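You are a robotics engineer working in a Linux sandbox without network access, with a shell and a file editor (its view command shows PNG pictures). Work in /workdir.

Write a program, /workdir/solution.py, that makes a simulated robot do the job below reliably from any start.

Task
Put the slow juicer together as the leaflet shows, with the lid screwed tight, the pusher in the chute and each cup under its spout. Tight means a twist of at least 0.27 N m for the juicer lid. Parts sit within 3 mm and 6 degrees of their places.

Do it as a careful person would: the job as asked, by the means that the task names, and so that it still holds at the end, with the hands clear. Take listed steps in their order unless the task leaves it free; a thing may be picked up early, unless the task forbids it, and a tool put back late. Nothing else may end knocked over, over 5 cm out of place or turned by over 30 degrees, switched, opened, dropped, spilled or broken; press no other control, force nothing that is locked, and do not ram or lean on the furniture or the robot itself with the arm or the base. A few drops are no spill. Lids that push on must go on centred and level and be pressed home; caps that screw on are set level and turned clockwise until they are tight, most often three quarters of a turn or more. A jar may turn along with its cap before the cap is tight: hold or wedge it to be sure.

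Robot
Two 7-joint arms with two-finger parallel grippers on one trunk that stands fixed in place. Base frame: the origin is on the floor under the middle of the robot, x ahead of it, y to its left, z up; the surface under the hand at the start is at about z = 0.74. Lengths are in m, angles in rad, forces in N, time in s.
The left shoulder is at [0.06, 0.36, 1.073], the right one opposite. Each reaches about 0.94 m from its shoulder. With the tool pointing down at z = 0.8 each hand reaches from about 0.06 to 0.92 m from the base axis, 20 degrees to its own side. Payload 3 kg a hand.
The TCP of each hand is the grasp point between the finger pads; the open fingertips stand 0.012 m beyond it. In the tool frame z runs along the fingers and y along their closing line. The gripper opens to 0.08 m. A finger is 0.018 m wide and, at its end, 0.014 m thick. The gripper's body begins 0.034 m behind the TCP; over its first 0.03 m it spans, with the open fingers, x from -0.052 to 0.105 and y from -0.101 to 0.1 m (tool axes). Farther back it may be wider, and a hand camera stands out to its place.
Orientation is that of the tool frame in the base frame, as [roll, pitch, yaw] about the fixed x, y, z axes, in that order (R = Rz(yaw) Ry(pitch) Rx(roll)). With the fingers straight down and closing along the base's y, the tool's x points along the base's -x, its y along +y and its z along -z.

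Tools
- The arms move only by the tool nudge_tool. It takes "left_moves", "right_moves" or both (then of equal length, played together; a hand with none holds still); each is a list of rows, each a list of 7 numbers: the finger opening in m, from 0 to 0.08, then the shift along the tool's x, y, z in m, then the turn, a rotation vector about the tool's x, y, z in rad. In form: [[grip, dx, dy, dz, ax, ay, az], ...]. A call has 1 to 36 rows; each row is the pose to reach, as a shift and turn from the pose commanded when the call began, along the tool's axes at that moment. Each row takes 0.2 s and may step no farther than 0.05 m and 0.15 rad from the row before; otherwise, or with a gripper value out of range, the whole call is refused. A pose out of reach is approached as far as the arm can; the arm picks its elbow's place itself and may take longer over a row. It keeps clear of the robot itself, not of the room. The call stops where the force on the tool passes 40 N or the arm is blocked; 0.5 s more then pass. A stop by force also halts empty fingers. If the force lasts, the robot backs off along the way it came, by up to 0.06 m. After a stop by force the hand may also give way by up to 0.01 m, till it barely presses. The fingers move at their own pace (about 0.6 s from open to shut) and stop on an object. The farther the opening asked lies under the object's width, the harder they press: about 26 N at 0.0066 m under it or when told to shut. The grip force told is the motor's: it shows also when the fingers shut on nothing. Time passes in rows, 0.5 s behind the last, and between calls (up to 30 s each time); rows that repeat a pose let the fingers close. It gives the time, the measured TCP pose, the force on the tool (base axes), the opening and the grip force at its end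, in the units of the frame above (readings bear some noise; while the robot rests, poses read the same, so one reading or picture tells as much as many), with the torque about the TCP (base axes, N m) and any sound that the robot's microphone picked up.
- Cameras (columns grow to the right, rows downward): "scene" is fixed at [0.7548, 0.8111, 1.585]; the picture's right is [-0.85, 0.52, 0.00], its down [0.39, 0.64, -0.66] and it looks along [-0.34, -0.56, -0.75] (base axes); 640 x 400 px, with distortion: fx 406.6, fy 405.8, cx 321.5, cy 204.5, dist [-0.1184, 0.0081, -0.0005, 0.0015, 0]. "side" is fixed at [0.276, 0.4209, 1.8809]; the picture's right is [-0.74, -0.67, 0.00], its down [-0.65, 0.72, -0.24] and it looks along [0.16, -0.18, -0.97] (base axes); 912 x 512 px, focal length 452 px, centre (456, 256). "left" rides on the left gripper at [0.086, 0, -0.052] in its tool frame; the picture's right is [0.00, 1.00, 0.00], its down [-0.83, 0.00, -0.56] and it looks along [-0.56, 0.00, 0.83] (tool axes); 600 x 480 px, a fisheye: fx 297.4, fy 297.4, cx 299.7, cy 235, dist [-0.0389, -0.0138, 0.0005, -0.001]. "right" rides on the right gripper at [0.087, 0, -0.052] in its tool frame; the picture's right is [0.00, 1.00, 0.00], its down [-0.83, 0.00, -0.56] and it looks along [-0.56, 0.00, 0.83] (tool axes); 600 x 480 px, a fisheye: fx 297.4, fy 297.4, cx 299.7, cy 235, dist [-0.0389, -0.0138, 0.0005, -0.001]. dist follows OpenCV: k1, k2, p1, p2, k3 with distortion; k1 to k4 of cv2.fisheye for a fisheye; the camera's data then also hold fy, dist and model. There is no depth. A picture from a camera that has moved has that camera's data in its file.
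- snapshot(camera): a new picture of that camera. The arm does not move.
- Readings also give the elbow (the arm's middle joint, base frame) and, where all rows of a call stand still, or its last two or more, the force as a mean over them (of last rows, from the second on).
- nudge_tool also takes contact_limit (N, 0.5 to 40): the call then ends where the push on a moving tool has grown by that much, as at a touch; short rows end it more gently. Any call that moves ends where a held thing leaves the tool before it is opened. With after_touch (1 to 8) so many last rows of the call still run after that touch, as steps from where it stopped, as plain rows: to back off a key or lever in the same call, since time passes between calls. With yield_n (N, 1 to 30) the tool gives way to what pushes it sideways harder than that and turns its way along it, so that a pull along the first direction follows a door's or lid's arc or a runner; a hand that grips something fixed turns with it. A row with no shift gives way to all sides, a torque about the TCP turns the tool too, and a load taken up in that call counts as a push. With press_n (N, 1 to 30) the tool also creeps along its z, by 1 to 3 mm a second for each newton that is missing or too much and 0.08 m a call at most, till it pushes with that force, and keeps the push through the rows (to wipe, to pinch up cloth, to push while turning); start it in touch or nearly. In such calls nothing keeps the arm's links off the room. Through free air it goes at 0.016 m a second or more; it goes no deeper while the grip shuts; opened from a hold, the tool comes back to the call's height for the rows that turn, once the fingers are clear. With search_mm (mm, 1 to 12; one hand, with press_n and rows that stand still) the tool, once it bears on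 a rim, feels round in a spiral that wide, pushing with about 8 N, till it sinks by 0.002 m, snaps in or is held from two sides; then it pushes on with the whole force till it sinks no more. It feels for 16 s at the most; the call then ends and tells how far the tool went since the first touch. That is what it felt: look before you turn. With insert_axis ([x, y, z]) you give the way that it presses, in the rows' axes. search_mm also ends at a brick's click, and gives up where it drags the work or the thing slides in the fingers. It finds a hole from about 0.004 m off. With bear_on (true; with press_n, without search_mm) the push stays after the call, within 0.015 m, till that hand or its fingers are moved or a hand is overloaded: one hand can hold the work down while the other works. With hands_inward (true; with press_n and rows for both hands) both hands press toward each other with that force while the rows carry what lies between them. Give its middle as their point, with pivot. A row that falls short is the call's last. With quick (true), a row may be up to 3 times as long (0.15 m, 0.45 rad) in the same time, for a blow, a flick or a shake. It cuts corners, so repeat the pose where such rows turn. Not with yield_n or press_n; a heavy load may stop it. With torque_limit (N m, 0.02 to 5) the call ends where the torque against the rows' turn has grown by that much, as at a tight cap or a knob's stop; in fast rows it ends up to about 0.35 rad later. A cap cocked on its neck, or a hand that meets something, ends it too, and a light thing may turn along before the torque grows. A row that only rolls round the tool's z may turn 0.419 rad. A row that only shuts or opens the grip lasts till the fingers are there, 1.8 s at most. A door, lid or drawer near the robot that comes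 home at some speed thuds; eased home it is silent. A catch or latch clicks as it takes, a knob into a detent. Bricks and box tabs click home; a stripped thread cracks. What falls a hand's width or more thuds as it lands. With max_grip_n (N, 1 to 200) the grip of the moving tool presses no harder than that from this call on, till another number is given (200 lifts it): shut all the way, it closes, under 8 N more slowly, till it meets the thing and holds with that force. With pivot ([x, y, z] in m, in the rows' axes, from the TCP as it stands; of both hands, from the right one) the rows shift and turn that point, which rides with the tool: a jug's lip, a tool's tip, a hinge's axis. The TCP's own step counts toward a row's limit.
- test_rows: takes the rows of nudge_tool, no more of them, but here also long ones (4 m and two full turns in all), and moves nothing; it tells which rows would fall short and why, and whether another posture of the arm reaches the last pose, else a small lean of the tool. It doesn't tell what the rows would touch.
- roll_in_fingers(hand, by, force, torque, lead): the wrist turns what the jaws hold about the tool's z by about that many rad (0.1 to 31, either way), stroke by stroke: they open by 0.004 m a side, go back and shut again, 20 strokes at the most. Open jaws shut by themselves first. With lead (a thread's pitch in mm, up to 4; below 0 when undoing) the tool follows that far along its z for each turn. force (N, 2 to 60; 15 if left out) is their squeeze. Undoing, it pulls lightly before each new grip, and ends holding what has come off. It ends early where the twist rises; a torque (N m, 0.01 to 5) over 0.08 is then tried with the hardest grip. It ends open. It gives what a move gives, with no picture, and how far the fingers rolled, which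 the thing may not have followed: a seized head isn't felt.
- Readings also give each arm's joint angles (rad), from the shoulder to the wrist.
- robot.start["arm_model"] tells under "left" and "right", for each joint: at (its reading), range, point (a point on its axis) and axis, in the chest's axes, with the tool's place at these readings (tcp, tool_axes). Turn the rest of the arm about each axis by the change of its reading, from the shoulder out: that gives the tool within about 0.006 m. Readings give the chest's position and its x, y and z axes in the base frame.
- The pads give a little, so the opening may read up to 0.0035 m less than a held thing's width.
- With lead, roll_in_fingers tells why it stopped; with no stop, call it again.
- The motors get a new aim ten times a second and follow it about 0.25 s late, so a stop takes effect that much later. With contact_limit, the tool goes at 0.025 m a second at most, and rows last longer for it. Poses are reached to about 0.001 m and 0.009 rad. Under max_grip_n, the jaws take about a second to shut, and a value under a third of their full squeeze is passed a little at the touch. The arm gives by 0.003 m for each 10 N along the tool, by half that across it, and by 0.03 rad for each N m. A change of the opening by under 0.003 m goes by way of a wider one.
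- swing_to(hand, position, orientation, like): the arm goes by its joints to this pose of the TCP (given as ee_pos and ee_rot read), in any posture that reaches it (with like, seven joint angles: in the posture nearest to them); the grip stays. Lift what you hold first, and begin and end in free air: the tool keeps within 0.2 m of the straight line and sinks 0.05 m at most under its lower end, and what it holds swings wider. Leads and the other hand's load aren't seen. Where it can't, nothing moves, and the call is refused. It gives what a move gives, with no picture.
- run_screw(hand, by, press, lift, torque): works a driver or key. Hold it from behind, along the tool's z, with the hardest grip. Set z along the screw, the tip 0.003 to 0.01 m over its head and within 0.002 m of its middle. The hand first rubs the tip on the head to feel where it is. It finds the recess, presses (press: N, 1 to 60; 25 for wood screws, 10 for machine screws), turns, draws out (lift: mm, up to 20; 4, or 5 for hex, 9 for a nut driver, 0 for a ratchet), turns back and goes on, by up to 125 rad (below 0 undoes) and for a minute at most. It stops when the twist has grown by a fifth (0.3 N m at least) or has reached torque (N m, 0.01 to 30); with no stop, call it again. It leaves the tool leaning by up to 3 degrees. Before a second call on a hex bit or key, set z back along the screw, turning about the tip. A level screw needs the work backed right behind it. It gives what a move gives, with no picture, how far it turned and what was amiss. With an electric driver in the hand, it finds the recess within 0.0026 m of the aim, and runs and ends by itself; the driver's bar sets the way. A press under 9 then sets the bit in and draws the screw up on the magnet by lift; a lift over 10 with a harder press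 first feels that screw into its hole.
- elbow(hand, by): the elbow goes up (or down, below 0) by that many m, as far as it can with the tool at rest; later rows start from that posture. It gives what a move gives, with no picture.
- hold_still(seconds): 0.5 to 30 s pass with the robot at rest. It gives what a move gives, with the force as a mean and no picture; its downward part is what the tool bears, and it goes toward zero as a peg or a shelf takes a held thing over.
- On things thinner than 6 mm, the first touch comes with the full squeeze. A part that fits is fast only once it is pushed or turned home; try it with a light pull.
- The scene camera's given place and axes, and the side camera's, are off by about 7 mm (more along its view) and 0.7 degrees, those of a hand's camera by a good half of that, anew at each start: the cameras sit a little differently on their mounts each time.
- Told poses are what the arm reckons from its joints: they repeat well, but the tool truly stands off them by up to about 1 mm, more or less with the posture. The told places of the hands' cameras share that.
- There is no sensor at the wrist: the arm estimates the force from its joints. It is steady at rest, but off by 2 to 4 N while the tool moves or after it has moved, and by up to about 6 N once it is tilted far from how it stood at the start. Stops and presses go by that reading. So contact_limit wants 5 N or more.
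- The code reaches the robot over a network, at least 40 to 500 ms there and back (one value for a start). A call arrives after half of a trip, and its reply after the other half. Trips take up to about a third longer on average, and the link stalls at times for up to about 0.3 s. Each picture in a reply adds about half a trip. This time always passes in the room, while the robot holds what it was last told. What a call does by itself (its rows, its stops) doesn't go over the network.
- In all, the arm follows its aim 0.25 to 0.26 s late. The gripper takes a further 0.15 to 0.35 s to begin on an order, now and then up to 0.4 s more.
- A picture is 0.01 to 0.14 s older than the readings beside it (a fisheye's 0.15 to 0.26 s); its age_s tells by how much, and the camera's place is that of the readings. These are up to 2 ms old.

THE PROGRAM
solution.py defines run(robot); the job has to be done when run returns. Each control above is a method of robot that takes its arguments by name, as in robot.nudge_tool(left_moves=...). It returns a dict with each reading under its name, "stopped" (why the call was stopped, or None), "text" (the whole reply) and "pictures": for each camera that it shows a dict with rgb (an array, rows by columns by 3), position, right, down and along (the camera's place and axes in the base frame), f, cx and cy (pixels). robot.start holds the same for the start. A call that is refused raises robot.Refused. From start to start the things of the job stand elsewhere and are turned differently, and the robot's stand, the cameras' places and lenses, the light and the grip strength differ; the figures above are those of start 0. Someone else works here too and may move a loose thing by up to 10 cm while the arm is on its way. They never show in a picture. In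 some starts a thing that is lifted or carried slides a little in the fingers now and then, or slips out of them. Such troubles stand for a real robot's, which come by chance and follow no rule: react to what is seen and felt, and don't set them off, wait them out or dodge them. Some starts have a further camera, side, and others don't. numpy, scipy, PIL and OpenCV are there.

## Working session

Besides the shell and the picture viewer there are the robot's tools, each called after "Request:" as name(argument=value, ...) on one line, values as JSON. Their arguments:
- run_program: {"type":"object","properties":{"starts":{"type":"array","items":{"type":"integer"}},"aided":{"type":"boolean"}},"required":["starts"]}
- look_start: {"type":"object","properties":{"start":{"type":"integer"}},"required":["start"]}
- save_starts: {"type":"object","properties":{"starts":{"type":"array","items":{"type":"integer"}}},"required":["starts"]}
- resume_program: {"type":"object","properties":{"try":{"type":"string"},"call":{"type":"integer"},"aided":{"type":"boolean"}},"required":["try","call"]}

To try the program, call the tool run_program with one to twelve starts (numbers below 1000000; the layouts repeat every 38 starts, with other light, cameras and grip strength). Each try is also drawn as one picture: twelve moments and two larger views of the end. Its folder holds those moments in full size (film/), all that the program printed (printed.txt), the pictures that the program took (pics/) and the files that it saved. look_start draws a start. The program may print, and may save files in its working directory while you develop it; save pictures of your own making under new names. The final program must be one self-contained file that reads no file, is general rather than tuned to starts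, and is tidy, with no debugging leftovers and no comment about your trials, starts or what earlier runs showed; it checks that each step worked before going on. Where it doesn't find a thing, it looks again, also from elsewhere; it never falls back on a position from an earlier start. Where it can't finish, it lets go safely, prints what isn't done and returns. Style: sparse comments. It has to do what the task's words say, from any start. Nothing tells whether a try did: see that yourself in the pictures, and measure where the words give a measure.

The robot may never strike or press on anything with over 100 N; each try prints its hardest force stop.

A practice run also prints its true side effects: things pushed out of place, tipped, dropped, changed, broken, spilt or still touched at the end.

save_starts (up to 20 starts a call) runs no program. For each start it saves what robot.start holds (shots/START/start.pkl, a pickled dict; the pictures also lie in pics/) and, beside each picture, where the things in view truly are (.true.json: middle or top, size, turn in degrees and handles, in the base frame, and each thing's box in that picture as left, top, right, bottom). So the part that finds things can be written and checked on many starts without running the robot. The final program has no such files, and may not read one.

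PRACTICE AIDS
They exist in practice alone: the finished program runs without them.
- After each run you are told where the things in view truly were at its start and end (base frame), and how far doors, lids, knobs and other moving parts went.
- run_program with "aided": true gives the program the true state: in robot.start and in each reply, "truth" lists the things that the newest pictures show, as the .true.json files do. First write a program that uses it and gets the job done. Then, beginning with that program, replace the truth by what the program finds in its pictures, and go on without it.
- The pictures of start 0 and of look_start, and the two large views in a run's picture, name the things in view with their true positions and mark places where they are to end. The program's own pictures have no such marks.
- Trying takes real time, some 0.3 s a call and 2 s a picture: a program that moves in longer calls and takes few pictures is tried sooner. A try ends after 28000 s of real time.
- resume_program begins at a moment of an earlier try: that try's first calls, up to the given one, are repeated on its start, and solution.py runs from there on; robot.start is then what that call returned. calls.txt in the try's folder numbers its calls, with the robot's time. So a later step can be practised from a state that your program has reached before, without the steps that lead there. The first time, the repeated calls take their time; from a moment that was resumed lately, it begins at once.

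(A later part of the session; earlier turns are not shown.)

```bash
cd /workdir; cat dev/debug.py; cat /tmp/ed.py; pgrep -af python
```

```text
# ================= debugging harness (development only)
import pickle, time, base64, traceback, zlib
np.set_printoptions(suppress=True, linewidth=200, precision=3)
TN = {'base': 'slow juicer base', 'bowl': 'juicer bowl', 'cage': 'wiper cage', 'sieve': 'sieve basket', 'seal': 'shaft seal', 'lid': 'juicer lid'}
class D:
    n = RESUME_CALL; clock = 0.0; depth = 0; truth = {}; events = []; job = None; log = None; states = {}; pic = 0; sup = 0; last = None; calls = []; scores = []
def say(*a):
    print('%3d %5.0f' % (D.n, D.clock), '  ' * D.depth, *a, file=D.log, flush=True)
def mm(v): return np.round(np.array(v) * 1000, 1)
def ps(T): return 'p%s t%.1f y%.0f' % (mm(T[:3, 3] - [0, 0, TABLE]), np.degrees(tilt_of(T)), np.degrees(yaw_of(T)))
def tl(T): return 'p%s lean%.0f y%.0f' % (np.round(mm(T[:3, 3] - [0, 0, TABLE])), 180 - np.degrees(tilt_of(T)), np.degrees(yaw_of(T @ frame(R=DOWN))))
def err(part, pose=None):
    pose = part.pose if pose is None else pose
    if pose is None: return 'None'
    t = D.truth.get(TN.get(part.name, part.name)); s = ps(pose)
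    if t: s += ' | err%s true t%s y%s' % (np.round(mm(part.centre(pose) - t['centre'])), t['tilt'], t['yaw'])
    return s
class Spy:
    def __init__(s, robot): s._r = robot; s.start = robot.start; s.Refused = robot.Refused
    def __getattr__(s, name):
        f = getattr(s._r, name)
        def call(**k):
            D.n += 1
            try: r = f(**k)
            except s._r.Refused as e:
                say('REFUSED', name, e); raise
            D.clock = r.get('clock', D.clock); D.last = r
            if name == 'snapshot':
                D.pic = D.n
                D.truth = {t['name']: t for t in (r.get('truth') or [])}
            if name != 'snapshot':
                D.calls.append((D.n, name, k, {a: b for a, b in r.items() if a not in ('pictures', 'truth', 'text')}))
            side = k.get('hand') or ('left' if 'left_moves' in k else 'right')
            feel = {a: b for a, b in k.items() if not a.endswith('moves')}
            if name != 'snapshot' and name != 'test_rows' and (r.get('stopped') or (feel and name != 'swing_to' and feel != {'contact_limit': 10})):
                extra = [l for l in r['text'].split('\n') if 'sound' in l or 'heard' in l]
                say('.', name if name != 'nudge_tool' else '', feel if name == 'nudge_tool' else np.round(np.array(r[side + '_joint angles']) - k.get('like', 0), 2), 'z%.1f' % ((r[side + '_ee_pos'][2] - TABLE) * 1000), 'F', r[side + '_ft_force'], 'T', r[side + '_ft_torque'], 'w', r[side + '_gripper_width'], (r.get('stopped') or '').replace('the force on the tool changed by as much as was asked', 'CONTACT').split(';')[0][:110], *extra)
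            elif name == 'nudge_tool':
                extra = [l for l in r['text'].split('\n') if 'sound' in l or 'heard' in l or 'short' in l]
                if extra: say('.', *extra)
            return r
        return call
def trace(cls, name, after=None, before=None):
    f = getattr(cls, name)
    def g(*a, **k):
        if before: before(*a, **k)
        D.depth += bool(before)
        try: r = f(*a, **k)
        except Trouble as t:
            if not hasattr(t, 'told'): say('TROUBLE in', name, t, 'sup %.2f' % D.sup); t.told = 1
            raise
        finally: D.depth -= bool(before)
        if after: after(r, *a, **k)
        return r
    setattr(cls, name, g)
def event(kind, view, part, pose):
    D.events.append(dict(kind=kind, pic=view.pic, side=view.side, tool=view.tool, opening=view.opening, mount=inverse(view.told) @ view.pose, name=part.name, pose=pose))
    pickle.dump(D.events, open('events.pkl', 'wb'))
def state(job):
    return dict(poses={p.name: p.pose for p in job.named.values()}, seated=[p.name for p in job.seated], boards=[b.pose for b in job.boards], leaflets=[b.pose for b in job.leaflets],
                arms=[dict(camera=a.camera, mount=a.mount, grip=a.grip, parked=a.parked) for a in job.arms])
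def on_assemble(job, part):
    if getattr(D, 'part', None) is not part:
        say('=====', part.name); D.states[part.name] = (D.n, state(job)); pickle.dump(D.states, open('states.pkl', 'wb'))
    D.part = part
def on_look(view, arm, *a):
    view.pic, view.side = D.pic, arm.side
def on_bearings(r, job):
    for p in job.named.values(): say(p.name, err(p))
    for b in job.boards + job.leaflets: say('sheet', ps(b.pose))
    for a in job.arms: say('mount', mm(a.mount[:3, 3]), mm(turn_of(a.mount[:3, :3])))
def on_inspect(views, job, part):
    say('seen', part.name, err(part), 'merit', [round(float(merit(part, part.pose, [v])), 2) for v in views])
    for v in views: event('inspect', v, part, part.pose)
def on_plan(plan, job, part, pose, *a, **k):
    D.plans -= 1
    if D.plans == 0: say('plan', None if plan is None else ('%.1f' % plan.cost, plan.pick.arm.side, tl(pose @ plan.pick.grip), 'seat' if plan.seats else 'RELAY ' + ps(plan.goal), tl(plan.goal @ plan.pick.grip)))
def pre_plan(*a, **k): D.plans += 1
D.plans = 0
_support = support
def support(*a):
    D.sup = _support(*a); return D.sup
def on_take(plan, job, part, *a, **k):
    D.grip = plan.pick.grip; arm = plan.pick.arm
    say('took', part.name, ps(part.pose), 'pre %.2f' % D.sup, 'w %.1f' % (arm.width * 1000), 'q', np.round(arm.joints, 2))
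def follow(shape, expected, others, view, margin, freedom, axes=np.eye(3)):
    poses = [fit(shape, expected, [view], (3, 2, 1.5, 1, 1), freedom, axes)]
    poses += [fit(shape, pose, [view], (10, 8, 6, 4, 3, 2, 1.5, 1, 1), freedom, axes) for pose in [expected] + others]
    scores = np.array([support(shape, pose, [view]) for pose in poses])
    best = scores.argmax() if scores.max() > scores[0] + margin else 0
    D.scores = 's0 %.2f max %.2f k%d' % (scores[0], scores.max(), best)
    return scores[best], poses[best]
def on_gauge(view, job, arm, nested=False):
    part = arm.load; pose = arm.pose @ arm.held; d = arm.held @ D.grip
    say('gaugeN' if nested else 'gauge', err(part, pose), 'slid', mm(apply(arm.held, D.grip[:3, 3])), mm(turn_of(d[:3, :3])).round(), D.scores, 'w %.1f' % (arm.width * 1000))
    event('gauge', view, part, pose)
def on_target(T, job, part, view):
    say('target', mm(T[:2, 3]), 'base', mm(job.base.pose[:2, 3]))
def on_sits(r, job, arm):
    part = D.part
    say('sits', r, err(part), 'off seat', mm(part.pose[:3, 3] - job.seat_of(part)[:3, 3]), D.scores)
    event('sits', D.view, part, part.pose)
def keep_view(view, arm, *a): on_look(view, arm); D.view = view
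trace(Arm, 'look', keep_view)
trace(Job, 'attempt', None, on_assemble)
trace(Job, 'get_bearings', on_bearings)
trace(Job, 'find_base', lambda r, job: say('base', err(job.base, r)))
trace(Job, 'inspect', on_inspect)
trace(Job, 'refresh', lambda r, job, part, views: say('refresh', part.name, r, err(part)))
trace(Job, 'plan', on_plan, pre_plan)
trace(Job, 'take', on_take)
trace(Job, 'gauge', on_gauge)
trace(Job, 'target', on_target)
trace(Job, 'release', on_sits)
trace(Job, 'press_home', lambda r, job, arm, tool: say('pressed', r, 'proud %.1f' % ((arm.pose[2, 3] - tool[2, 3]) * 1000)))
for _n in ('carry', 'put_down', 'insert', 'recover', 'make_room', 'screw', 'find_key', 'grip_afresh'):
    if hasattr(Job, _n): trace(Job, _n, None, (lambda *a, _n=_n, **k: say(_n)) if _n in ('put_down', 'make_room', 'grip_afresh') else None)
if RESUME_STATE:
    def restore(job):
        s = pickle.loads(zlib.decompress(base64.b64decode(RESUME_STATE)))
        for n, T in s['poses'].items(): job.named[n].pose = T
        job.seated = [job.named[n] for n in s['seated']]
        job.boards = [Thing(BOARD_SHAPE, T) for T in s['boards']]; job.leaflets = [Thing(LEAFLET_SHAPE, T) for T in s['leaflets']]
        for a, d in zip(job.arms, s['arms']): a.__dict__.update(d)
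    Job.get_bearings = restore
if DROPS:
    _play = Arm.play; rng = np.random.default_rng(); dropped = set()
    def play(arm, poses, **feel):
        part = arm.load
        if part is not None and len(poses) > 7 and not feel and part.name not in dropped and (DROPS == ['all'] or part.name.split()[0] in DROPS):
            z = np.array([(T @ arm.held)[2, 3] - TABLE for T in poses]); ks = np.flatnonzero(z > 0.07)
            if len(ks):
                dropped.add(part.name); k = min(int(rng.choice(ks)), 33); rows = []
                for i, pose in enumerate(poses[:k + 2]):
                    step = inverse(arm.pose) @ pose
                    rows.append([arm.grip if i < k - 1 else min(0.08, arm.width + 0.008), *step[:3, 3].tolist(), *turn_of(step[:3, :3]).tolist()])
                rows += [rows[-1]] * 2
                if np.linalg.norm(rows[-1][4:]) < 3:
                    say('DROP', part.name, ps(poses[k] @ arm.held))
                    arm.read(arm.robot.nudge_tool(**{arm.side + '_moves': rows[:36]}))
                    return _play(arm, [raised(arm.pose, 0.02), raised(arm.pose, 0.03)] + [raised(arm.pose, 0.03)] * 4)
        return _play(arm, poses, **feel)
    Arm.play = play
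    _attempt = Job.attempt; fails = Counter()
    def go_on(job, part):
        fails[part.name] += 1
        if fails[part.name] > 8 or part.pose is None and fails[part.name] > 1:
            say('GIVEN UP', part.name)
            if part.name in ('bowl', 'cage', 'lid'): raise KeyboardInterrupt
            job.recover(); job.parts.remove(part); return False
        if _attempt(job, part): fails[part.name] = 0; return True
    Job.attempt = go_on
if KNOCK:
    _attempt2 = Job.attempt
    def knocked(job, part):
        if KNOCK and part.name == KNOCK[0]:
            KNOCK.clear()
            for cup in job.parts[:2]:
                say('KNOCK', cup.name); job.seated.remove(cup); job.inspect(cup); job.carry(job.take(cup, seats=False))
            return False
        return _attempt2(job, part)
    Job.attempt = knocked
_run = run
def run(robot):
    D.log = open('log.txt', 'w'); t0 = time.time()
    spy = Spy(robot)
    if START:
        s0 = pickle.loads(zlib.decompress(base64.b64decode(START))); spy.start = {**s0, **spy.start, 'pictures': s0['pictures']}
    try: _run(spy)
    except KeyboardInterrupt: pass
    except Exception:
        say(traceback.format_exc()); raise
    pickle.dump(D.calls, open('calls.pkl', 'wb'))
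    say('END real %.0f cpu %.0f' % (time.time() - t0, time.process_time()))
def sub(f, a, b, n=1):
    p=f'/workdir/{f}'; s=open(p).read(); assert s.count(a)>=1, ('missing', f, a); assert n==0 or s.count(a)==n, ('count', s.count(a), a); open(p,'w').write(s.replace(a,b))
def between(f, a, b, new):
    p=f'/workdir/{f}'; s=open(p).read(); i=s.index(a); j=s.index(b,i) if b else len(s); open(p,'w').write(s[:i]+new+s[j:])
11334 timeout 560 python3 t_fallen.py 0 2
```

```bash
cd /workdir; cp -r src src_v6; python3 dev/build.py resume 026_start98 sieve knock sieve; cat /tmp/f0.txt | tail -12
```

```text
resume 026_start98 call 248
1809 lines
38 020_start44 cage 169  near:outside
40 020_start51 cage 79  near:ok e2 t79 m0.56 29s wide:NONE 37s
42 020_start57 auger 83  near:outside wide:ok e1 t84 m0.56 15s
44 022_start65 auger 83  near:ok e1 t83 m0.60 4s
46 023_start58 pulp cup 15  near:ok e2 t15 m0.77 0s
48 023_start62 pulp cup 90  near:outside wide:ok e1 t90 m0.82 3s
50 023_start62 bowl 0  near:ok e1 t0 m0.65 1s
52 023_start62 pusher 0  near:ok e1 t0 m0.69 0s
54 023_start64 bowl 0  near:ok e2 t0 m0.70 0s
56 025_start85 auger 0  near:ok e1 t0 m0.64 0s
58 026_start90 sieve 79  near:outside
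60 026_start97 seal 180  near:ok e1 t0 m0.75 0s
```

Request:
resume_program(try="026_start98", call=248, aided=true)

```text
start 98: the program ran to its end; ended at 1158 s after 309 calls; force stops 0; side effects: none; picture: runs/028_start98/film.png
truly, at the start (base frame, m): juice cup middle [0.335, -0.248, 0.784], turned 148.0 degrees; pulp cup middle [0.297, -0.419, 0.784], turned 96.0 degrees; juicer bowl middle [0.619, 0.28, 0.777], turned -163.0 degrees; shaft seal middle [0.38, -0.348, 0.756], turned 140.0 degrees; wiper cage middle [0.435, 0.357, 0.778], turned -79.0 degrees; sieve basket middle [0.367, -0.068, 0.778], turned 166.0 degrees; auger middle [0.614, -0.494, 0.793], turned -111.0 degrees; pusher middle [0.483, -0.58, 0.762], turned -178.0 degrees; juicer lid middle [0.577, -0.325, 0.804], turned 35.0 degrees; slow juicer base middle [0.515, -0.1, 0.808], turned -90.0 degrees; juicer basket board middle [0.489, 0.201, 0.745], turned -84.0 degrees; juicer lid board middle [0.475, -0.394, 0.745], turned -83.0 degrees
truly, at the end (base frame, m): juice cup middle [0.515, -0.008, 0.787], turned -76.0 degrees; pulp cup middle [0.515, -0.191, 0.787], turned -95.0 degrees; juicer bowl middle [0.515, -0.099, 0.871], turned -91.0 degrees; shaft seal middle [0.515, -0.099, 0.854], turned 173.0 degrees; wiper cage middle [0.514, -0.099, 0.88], turned -91.0 degrees; sieve basket middle [0.515, -0.098, 0.887], turned 108.0 degrees; auger middle [0.515, -0.1, 0.901], turned -94.0 degrees; pusher middle [0.516, -0.099, 0.985], turned -113.0 degrees; juicer lid middle [0.515, -0.099, 0.94], turned -89.0 degrees
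pulp cup: the pulp cup has moved
```

```bash
cd /workdir; cut -c1-210 runs/028_start98/log.txt | head -120
```

```text
248     0  KNOCK juice cup
262   527  refresh juice cup True p[515.4  -8.8   8. ] t0.0 y-90 | err[ 0. -1.  0.] true t0 y122.0
262   527  seen juice cup p[515.4  -8.8   8. ] t0.0 y-90 | err[ 0. -1.  0.] true t0 y122.0 merit [0.55, 0.55]
262   527  plan ('5.2', 'left', 'p[515.  -9.  81.] lean31 y-72', 'RELAY p[ 346.7 -200.5    0. ] t0.0 y89', 'p[ 347. -200.   73.] lean31 y107')
274   568  took juice cup p[516.   -8.5   8. ] t0.0 y-90 pre 0.71 w 55.1 q [ 0.37  0.52  0.38  2.17  1.34  0.11 -1.91]
280   584  gauge p[ 348.1 -201.8   26.1] t1.0 y89 | err[ 1. -1.  1.] true t1 y-59.0 slid [-0.  -0.1 -1.6] [  2. -11.  -8.] s0 0.64 max 0.64 k0 w 55.1
280   584  put_down
282   588    .  {'contact_limit': 6} z73.4 F [-0.8, -0.7, 0.3] T [-0.11, -0.24, -0.25] w 0.0551 stopped in row 9 (left hand): CONTACT
284   592  KNOCK pulp cup
300   626  refresh pulp cup True p[ 515.2 -192.5    8. ] t0.0 y-90 | err[ 0. -0.  0.] true t0 y-74.0
300   626  seen pulp cup p[ 515.2 -192.5    8. ] t0.0 y-90 | err[ 0. -0.  0.] true t0 y-74.0 merit [0.64, 0.7]
300   626  plan ('5.8', 'right', 'p[ 515. -192.   81.] lean31 y90', 'RELAY p[ 406.7 -320.5   11. ] t0.0 y-48', 'p[ 407. -320.   84.] lean31 y132')
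306   646  took pulp cup p[ 515.2 -192.6    8.3] t0.1 y-90 pre 0.64 w 55.1 q [ 0.35  0.31 -0.07  2.41  1.18  0.58 -2.34]
310   655  gauge p[ 406.9 -320.5   36.2] t0.8 y-48 | err[-0. -1.  1.] true t1 y-32.0 slid [-1.5 -0.7  0.2] [ 0. -4. -1.] s0 0.73 max 0.74 k0 w 55.1
310   655  put_down
312   659    .  {'contact_limit': 6} z84.8 F [0.3, 0.2, -0.2] T [0.15, -0.11, 0.05] w 0.0551 stopped in row 9 (right hand): CONTACT
314   663  ===== juice cup
322   678    refresh juice cup True p[ 347.2 -201.9   -0.2] t0.0 y89 | err[ 0. -1. -0.] true t0 y-59.0
322   678    seen juice cup p[ 347.2 -201.9   -0.2] t0.0 y89 | err[ 0. -1. -0.] true t0 y-59.0 merit [0.65, 0.57]
322   678    plan ('5.7', 'left', 'p[ 347. -202.   73.] lean31 y-55', 'seat', 'p[517.  -8.  81.] lean31 y-72')
334   709    took juice cup p[ 348.2 -202.    -0.1] t0.0 y89 pre 0.63 w 54.5 q [ 1.32  0.63 -0.23  2.2  -0.13 -0.21  0.34]
339   721    gauge p[518.3  27.9  27. ] t1.8 y72 | err[ 1. -0. -0.] true t0 y-76.0 slid [ 1.2 -0.2 -2.1] [  1. -28.  -7.] s0 0.51 max 0.51 k0 w 54.5
339   721    target [516.6  -8.9] base [ 516.6 -101.9]
341   724    gauge p[516.9  -8.4  15.4] t0.4 y72 | err[2. 0. 0.] true t2 y-76.0 slid [ 0.7 -0.3 -2.3] [  0. -14.  -5.] s0 0.57 max 0.65 k8 w 54.5
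341   724    target [516.7  -8.3] base [ 516.8 -101.3]
342   726    .  {'contact_limit': 8} z81.3 F [-3.2, -0.9, 2.3] T [0.21, -0.36, 0.18] w 0.0545 stopped in row 5 (left hand): CONTACT
343   726    gaugeN p[515.8  -8.2   9.3] t1.3 y72 | err[ 1. -0.  1.] true t1 y-76.0 slid [ 0.6 -0.3 -2.2] [  0. -13.  -5.] s0 0.66 max 0.66 k0 w 54.5
343   726    pressed True proud 1.2
346   731    sits True p[516.6  -8.5   8. ] t0.3 y72 | err[ 2. -0.  0.] true t0 y-76.0 off seat [-0.1 -0.2 -0. ] s0 0.78 max 0.78 k0
346   731  ===== pulp cup
360   758    refresh pulp cup True p[ 407.4 -321.4   10.8] t0.0 y-51 | err[ 1. -0. -0.] true t0 y-32.0
360   758    seen pulp cup p[ 407.4 -321.4   10.8] t0.0 y-51 | err[ 1. -0. -0.] true t0 y-32.0 merit [0.84, 0.65]
360   758    plan ('4.8', 'right', 'p[ 407. -321.   83.] lean21 y147', 'seat', 'p[ 517. -194.   80.] lean21 y90')
363   769    TROUBLE in take the pulp cup has moved sup 0.03
372   787    refresh pulp cup True p[ 382.2 -405.    10.8] t0.0 y-6 | err[ 1. -0. -0.] true t0 y-32.0
378   799    refresh pulp cup True p[ 382.  -405.3   11. ] t0.0 y-2 | err[ 1. -0. -0.] true t0 y-32.0
378   799    seen pulp cup p[ 382.  -405.3   11. ] t0.0 y-2 | err[ 1. -0. -0.] true t0 y-32.0 merit [0.83, 0.82]
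378   799    plan ('4.8', 'right', 'p[ 382. -405.   83.] lean21 y160', 'seat', 'p[ 517. -194.   80.] lean21 y90')
385   817    took pulp cup p[ 381.8 -405.8   11. ] t0.0 y-2 pre 0.79 w 55.1 q [-0.16  0.08 -0.01  2.72  0.1   0.71 -3.05]
389   825    gauge p[ 516.1 -228.5   24.5] t1.7 y-73 | err[ 0. -1.  0.] true t2 y-96.0 slid [-2.8 -0.8  1.9] [-2. 22. 13.] s0 0.66 max 0.66 k0 w 54.8
389   825    target [ 515.5 -193. ] base [ 515.5 -100. ]
391   828    gauge p[ 515.5 -193.3   15.8] t1.3 y-72 | err[ 0. -1.  1.] true t0 y-95.0 slid [-2.8 -0.6  1.9] [-0. 26.  4.] s0 0.71 max 0.71 k0 w 54.8
391   828    target [ 516.  -192.6] base [516.  -99.6]
393   829    gauge p[ 516.7 -193.1   14.7] t1.4 y-72 | err[ 0. -1.  1.] true t0 y-95.0 slid [-2.7 -0.6  1.8] [-0. 25.  3.] s0 0.73 max 0.73 k0 w 54.8
393   829    target [ 515.8 -192.6] base [515.8 -99.6]
395   831    gauge p[ 515.4 -192.3   14.7] t1.9 y-72 | err[ 0. -1.  1.] true t0 y-95.0 slid [-2.7 -0.6  1.8] [-1. 25.  5.] s0 0.72 max 0.72 k0 w 54.8
396   834    .  {'contact_limit': 8} z82.4 F [0.2, 1.2, 0.0] T [-0.08, -0.17, 0.35] w 0.0548 stopped in row 4 (right hand): CONTACT
397   834    gaugeN p[ 515.5 -192.5    9. ] t2.1 y-72 | err[ 1. -2.  1.] true t0 y-95.0 slid [-2.7 -0.7  1.7] [-0. 24.  5.] s0 0.69 max 0.69 k0 w 54.8
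397   834    pressed True proud 0.8
400   838    sits True p[ 516.  -194.2    8.7] t0.8 y-72 | err[ 1. -3.  1.] true t0 y-95.0 off seat [ 0.1 -1.5  0.6] s0 0.77 max 0.77 k0
400   838  ===== sieve
410   856    refresh sieve True p[368.  -68.9  -0.1] t0.0 y-1 | err[ 1. -1. -0.] true t0 y166.0
410   856    seen sieve p[368.  -68.9  -0.1] t0.0 y-1 | err[ 1. -1. -0.] true t0 y166.0 merit [0.76, 0.72]
410   856    plan ('0.1', 'left', 'p[ 345. -100.   77.] lean0 y-37', 'seat', 'p[ 477. -100.  186.] lean0 y-90')
423   884    took sieve p[368.3 -68.1   0.1] t0.1 y-1 pre 0.77 w 3.5 q [ 0.99  0.42  0.02  2.25 -0.02  0.48  0.38]
427   892    gauge p[ 517.7 -100.2  200.8] t0.9 y-53 | err[ 1.  0. -0.] true t1 y109.0 slid [-0.6 -0.4  0.9] [  4. -10.  -8.] s0 0.66 max 0.66 k0 w 3.5
427   892    target [516.2 -99.9] base [515.8 -99.6]
429   894    gauge p[ 516.1 -100.6  177.3] t1.2 y-53 | err[ 2. -1.  0.] true t0 y109.0 slid [-0.8 -0.5  0.8] [  5. -10. -12.] s0 0.65 max 0.66 k0 w 3.5
429   894    target [516.1 -99.9] base [515.8 -99.6]
430   900    .  {'contact_limit': 8} z186.9 F [-3.1, 0.7, 6.2] T [-0.07, -0.28, 0.07] w 0.0035 
431   900    gaugeN p[ 517.  -100.   108.8] t1.6 y-53 | err[ 2. -1. -0.] true t0 y109.0 slid [-1.1 -0.3  1. ] [  0. -17. -14.] s0 0.66 max 0.66 k0 w 3.5
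431   900    pressed True proud -0.7
434   905    sits True p[517.1 -99.7 108.9] t0.6 y-53 | err[ 2. -0. -0.] true t0 y109.0 off seat [ 1.3 -0.1 -0.6] s0 0.70 max 0.70 k0
434   905  ===== auger
446   928    refresh auger True p[ 615.  -494.7   10.3] t0.0 y3 | err[ 1. -1. -1.] true t0 y-111.0
446   928    seen auger p[ 615.  -494.7   10.3] t0.0 y3 | err[ 1. -1. -1.] true t0 y-111.0 merit [0.55, 0.44]
446   928    plan ('-0.0', 'right', 'p[ 615. -495.   89.] lean0 y57', 'seat', 'p[ 516. -100.  198.] lean0 y72')
452   938    took auger p[ 615.  -494.8   10.3] t0.0 y3 pre 0.61 w 17.0 q [-0.32  0.45  0.08  2.15 -0.07  0.54 -1.19]
457   950    gauge p[ 516.4 -100.4  215.6] t1.1 y18 | err[ 0. -1. -1.] true t0 y-96.0 slid [-2.2 -0.7  0.4] [-4. 14. -1.] s0 0.55 max 0.57 k0 w 17.0
457   950    target [ 516.1 -100.5] base [ 516.1 -100.5]
459   953    gauge p[ 515.7 -100.3  191.6] t1.0 y18 | err[ 1. -1. -1.] true t1 y-96.0 slid [-2.2 -0.8  0.5] [-5. 16. -2.] s0 0.54 max 0.56 k0 w 17.0
459   953    target [ 516.3 -100.4] base [ 516.3 -100.4]
460   958    .  {'contact_limit': 8} z197.2 F [-1.3, 0.1, 3.0] T [-0.14, -0.11, 0.1] w 0.017 
461   958    gaugeN p[ 515.5 -102.6  118.5] t1.4 y18 | err[ 1. -2. -0.] true t0 y-96.0 slid [-1.7 -0.9 -0.2] [-2. 36. -3.] s0 0.51 max 0.51 k0 w 17.0
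461   958    pressed True proud -1.6
464   964    sits True p[ 516.3 -100.4  119.1] t1.1 y18 | err[ 1. -1.  0.] true t0 y-96.0 off seat [-0.  -0.1 -0.4] s0 0.66 max 0.66 k0
464   964  ===== lid
470   975    refresh lid True p[ 578.1 -325.8   10.8] t0.0 y-4 | err[ 1. -1. -0.] true t0 y35.0
470   975    seen lid p[ 578.1 -325.8   10.8] t0.0 y-4 | err[ 1. -1. -0.] true t0 y35.0 merit [0.6, 0.56]
470   975    plan ('0.1', 'right', 'p[ 578. -326.  105.] lean0 y68', 'seat', 'p[ 516. -100.  246.] lean0 y-144')
476   986    took lid p[ 578.  -325.7   10.7] t0.0 y-4 pre 0.54 w 44.8 q [-0.16  0.32  0.21  2.33 -0.14  0.5  -1.03]
481  1000    gauge p[ 516.8 -102.8  202.3] t1.4 y143 | err[ 1. -2. -1.] true t0 y-177.0 slid [-1.  -0.7 -0.5] [-1. -6. 18.] s0 0.50 max 0.51 k0 w 44.8
481  1000    target [ 515.9 -101.2] base [ 516.3 -100.4]
483  1002    gauge p[ 515.6 -101.9  176.9] t1.5 y145 | err[ 1. -2. -0.] true t0 y-177.0 slid [-1.1 -0.8 -0.4] [-2. -5. -8.] s0 0.51 max 0.51 k0 w 44.8
483  1002    target [ 516.  -101.3] base [ 516.3 -100.4]
484  1006    .  {'contact_limit': 8} z245.0 F [0.8, 0.3, 3.3] T [0.01, -0.04, 0.15] w 0.0448 
485  1006    gaugeN p[ 516.  -101.2  151.1] t1.6 y145 | err[-0. -1.  0.] true t0 y-177.0 slid [-1.3 -0.7 -0.4] [ -2.  -4. -17.] s0 0.53 max 0.53 k0 w 44.8
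486  1013    .  {'press_n': 5, 'torque_limit': 0.38} z243.4 F [1.2, 2.1, 4.8] T [0.13, -0.16, 0.14] w 0.0448 
487  1019    .  {'press_n': 5, 'torque_limit': 0.38} z242.1 F [2.0, 1.6, 3.9] T [-0.11, -0.21, 0.04] w 0.0448 
488  1025    .  {'press_n': 5, 'torque_limit': 0.38} z240.8 F [0.6, 0.2, -0.5] T [0.17, -0.09, 0.11] w 0.0448 stopped in row 26 (right hand): the torque grew by the amount asked
489  1027    .  {'press_n': 5} z240.7 F [-1.3, -1.8, 3.5] T [0.05, -0.15, 0.5] w 0.0448 
490  1028    .  {'press_n': 5} z240.6 F [-3.2, -1.8, 4.5] T [-0.21, -0.1, 0.54] w 0.0448 
491  1029    .  {'press_n': 5} z240.6 F [-3.3, -3.0, 4.3] T [-0.07, -0.2, 0.56] w 0.0448 
492  1030    .  {'press_n': 5} z240.6 F [-1.3, -4.1, 4.0] T [-0.06, -0.07, 0.8] w 0.0451 
492  1030    pressed True proud -4.4
495  1035    sits True p[ 515.9 -100.   146.3] t0.5 y-129 | err[ 1. -1. -1.] true t0 y-89.0 off seat [-0.5  0.3 -5.2] s0 0.62 max 0.62 k0
495  1035  ===== pusher
505  1052    refresh pusher True p[ 484.  -547.3   17.3] t82.8 y5 | err[ 1. -1. -0.] true t82 y-178.0
505  1052    seen pusher p[ 484.  -547.3   17.3] t82.8 y5 | err[ 1. -1. -0.] true t82 y-178.0 merit [0.75, 0.64]
505  1052    plan ('1.9', 'right', 'p[ 485. -610.   25.] lean14 y91', 'RELAY p[ 346.3 -140.4    0. ] t0.0 y22', 'p[ 346. -140.   64.] lean69 y108')
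511  1066    took pusher p[ 483.5 -546.5   17.4] t82.8 y5 pre 0.61 w 23.2 q [-0.63  0.5   0.07  2.28  0.35  0.52 -2.47]
516  1078    gauge p[ 345.9 -142.4   24.1] t2.3 y22 | err[-0. -2.  0.] true t1 y-151.0 slid [-1.7 -0.9 -1.7] [ -0.  35. -12.] s0 0.67 max 0.75 k2 w 23.2
516  1078    put_down
518  1083      .  {'contact_limit': 6} z64.4 F [-1.6, 1.6, 0.0] T [-0.2, -0.62, 0.21] w 0.0232 stopped in row 10 (right hand): CONTACT
531  1108    refresh pusher True p[ 347.3 -140.1   -0.3] t0.0 y16 | err[ 1. -1. -0.] true t0 y-151.0
531  1108    seen pusher p[ 347.3 -140.1   -0.3] t0.0 y16 | err[ 1. -1. -0.] true t0 y-151.0 merit [0.67, 0.69]
531  1108    plan ('0.1', 'right', 'p[ 347. -140.   63.] lean0 y34', 'seat', 'p[ 516. -100.  274.] lean0 y72')
538  1122    took pusher p[ 346.5 -140.1   -0.3] t0.0 y16 pre 0.67 w 23.2 q [ 0.63  0.14  0.02  2.83 -0.02  0.17  0.08]
542  1131    gauge p[ 516.7 -100.2  283.4] t0.0 y54 | err[ 1. -1. -1.] true t0 y-113.0 slid [-1.4 -0.6  0.1] [0. 4. 3.] s0 0.59 max 0.60 k0 w 23.2
542  1131    target [516.3 -99.8] base [ 516.3 -100.4]
544  1133    gauge p[515.8 -99.6 259. ] t1.0 y54 | err[-0. -1. -1.] true t0 y-113.0 slid [-1.7 -0.6  0.6] [-1.  7.  5.] s0 0.60 max 0.60 k0 w 23.2
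544  1133    target [516.2 -99.7] base [ 516.3 -100.4]
545  1138    .  {'contact_limit': 8} z273.9 F [-2.2, -0.3, 4.9] T [0.03, -0.15, 0.26] w 0.0232 
546  1138    gaugeN p[ 516.5 -100.   210.6] t1.2 y54 | err[ 0. -1. -0.] true t0 y-113.0 slid [-1.6 -0.6  0.5] [ 5. 15.  3.] s0 0.59 max 0.59 k0 w 23.2
546  1138    pressed True proud -0.8
549  1142    sits True p[ 516.6 -100.5  210.7] t0.4 y54 | err[ 0. -1. -0.] true t0 y-113.0 off seat [ 0.2 -0.1 -0.6] s0 0.60 max 0.61 k0
557  1157  END real 822 cpu 72
```

View /workdir/runs/028_start98/film.png

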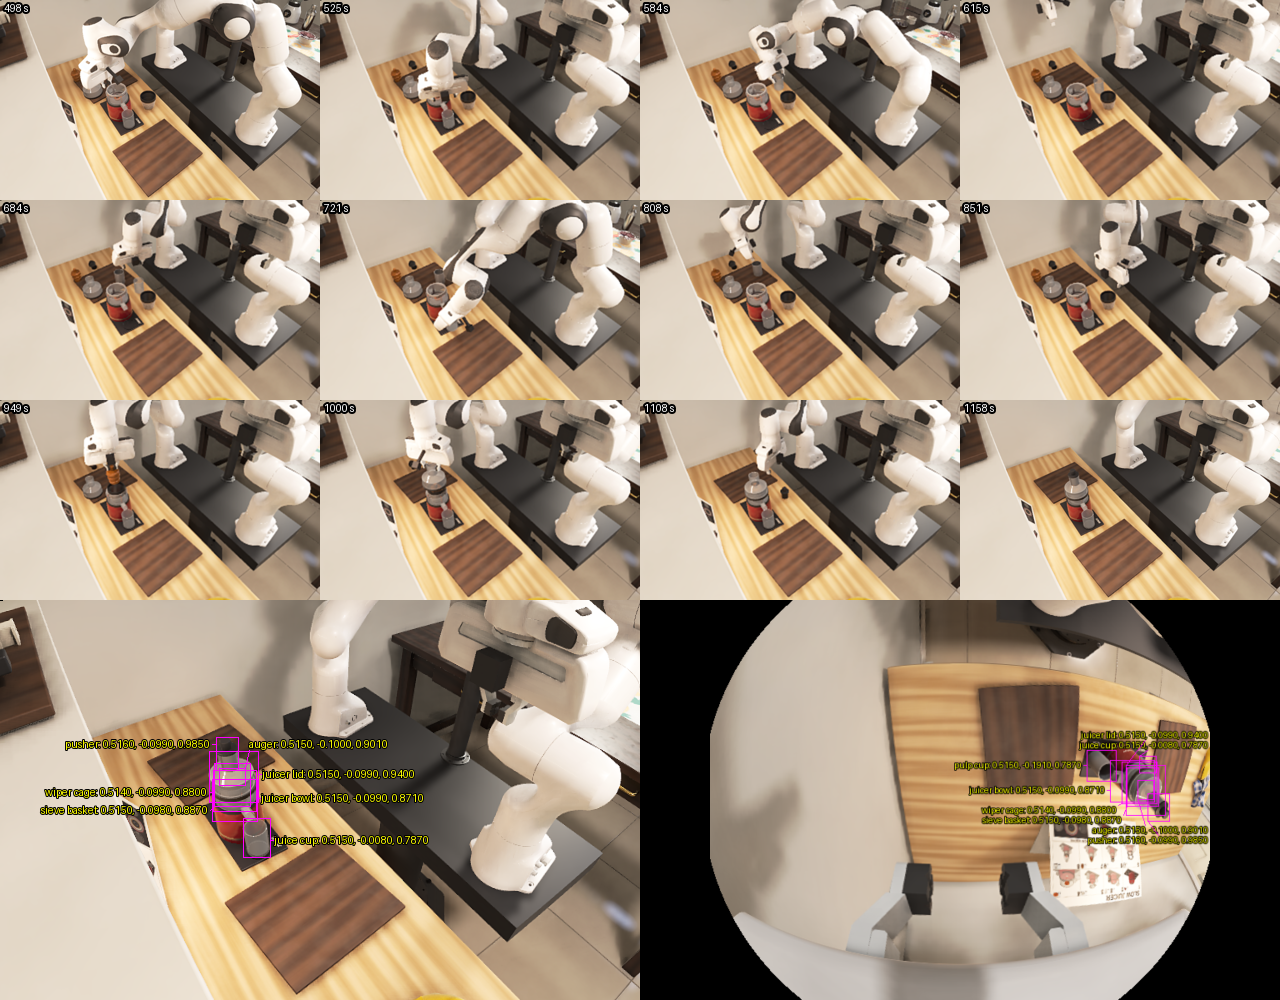

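```bash
cd /workdir; pkill -f t_fallen; python3 dev/build.py
```

```text
1809 lines
```

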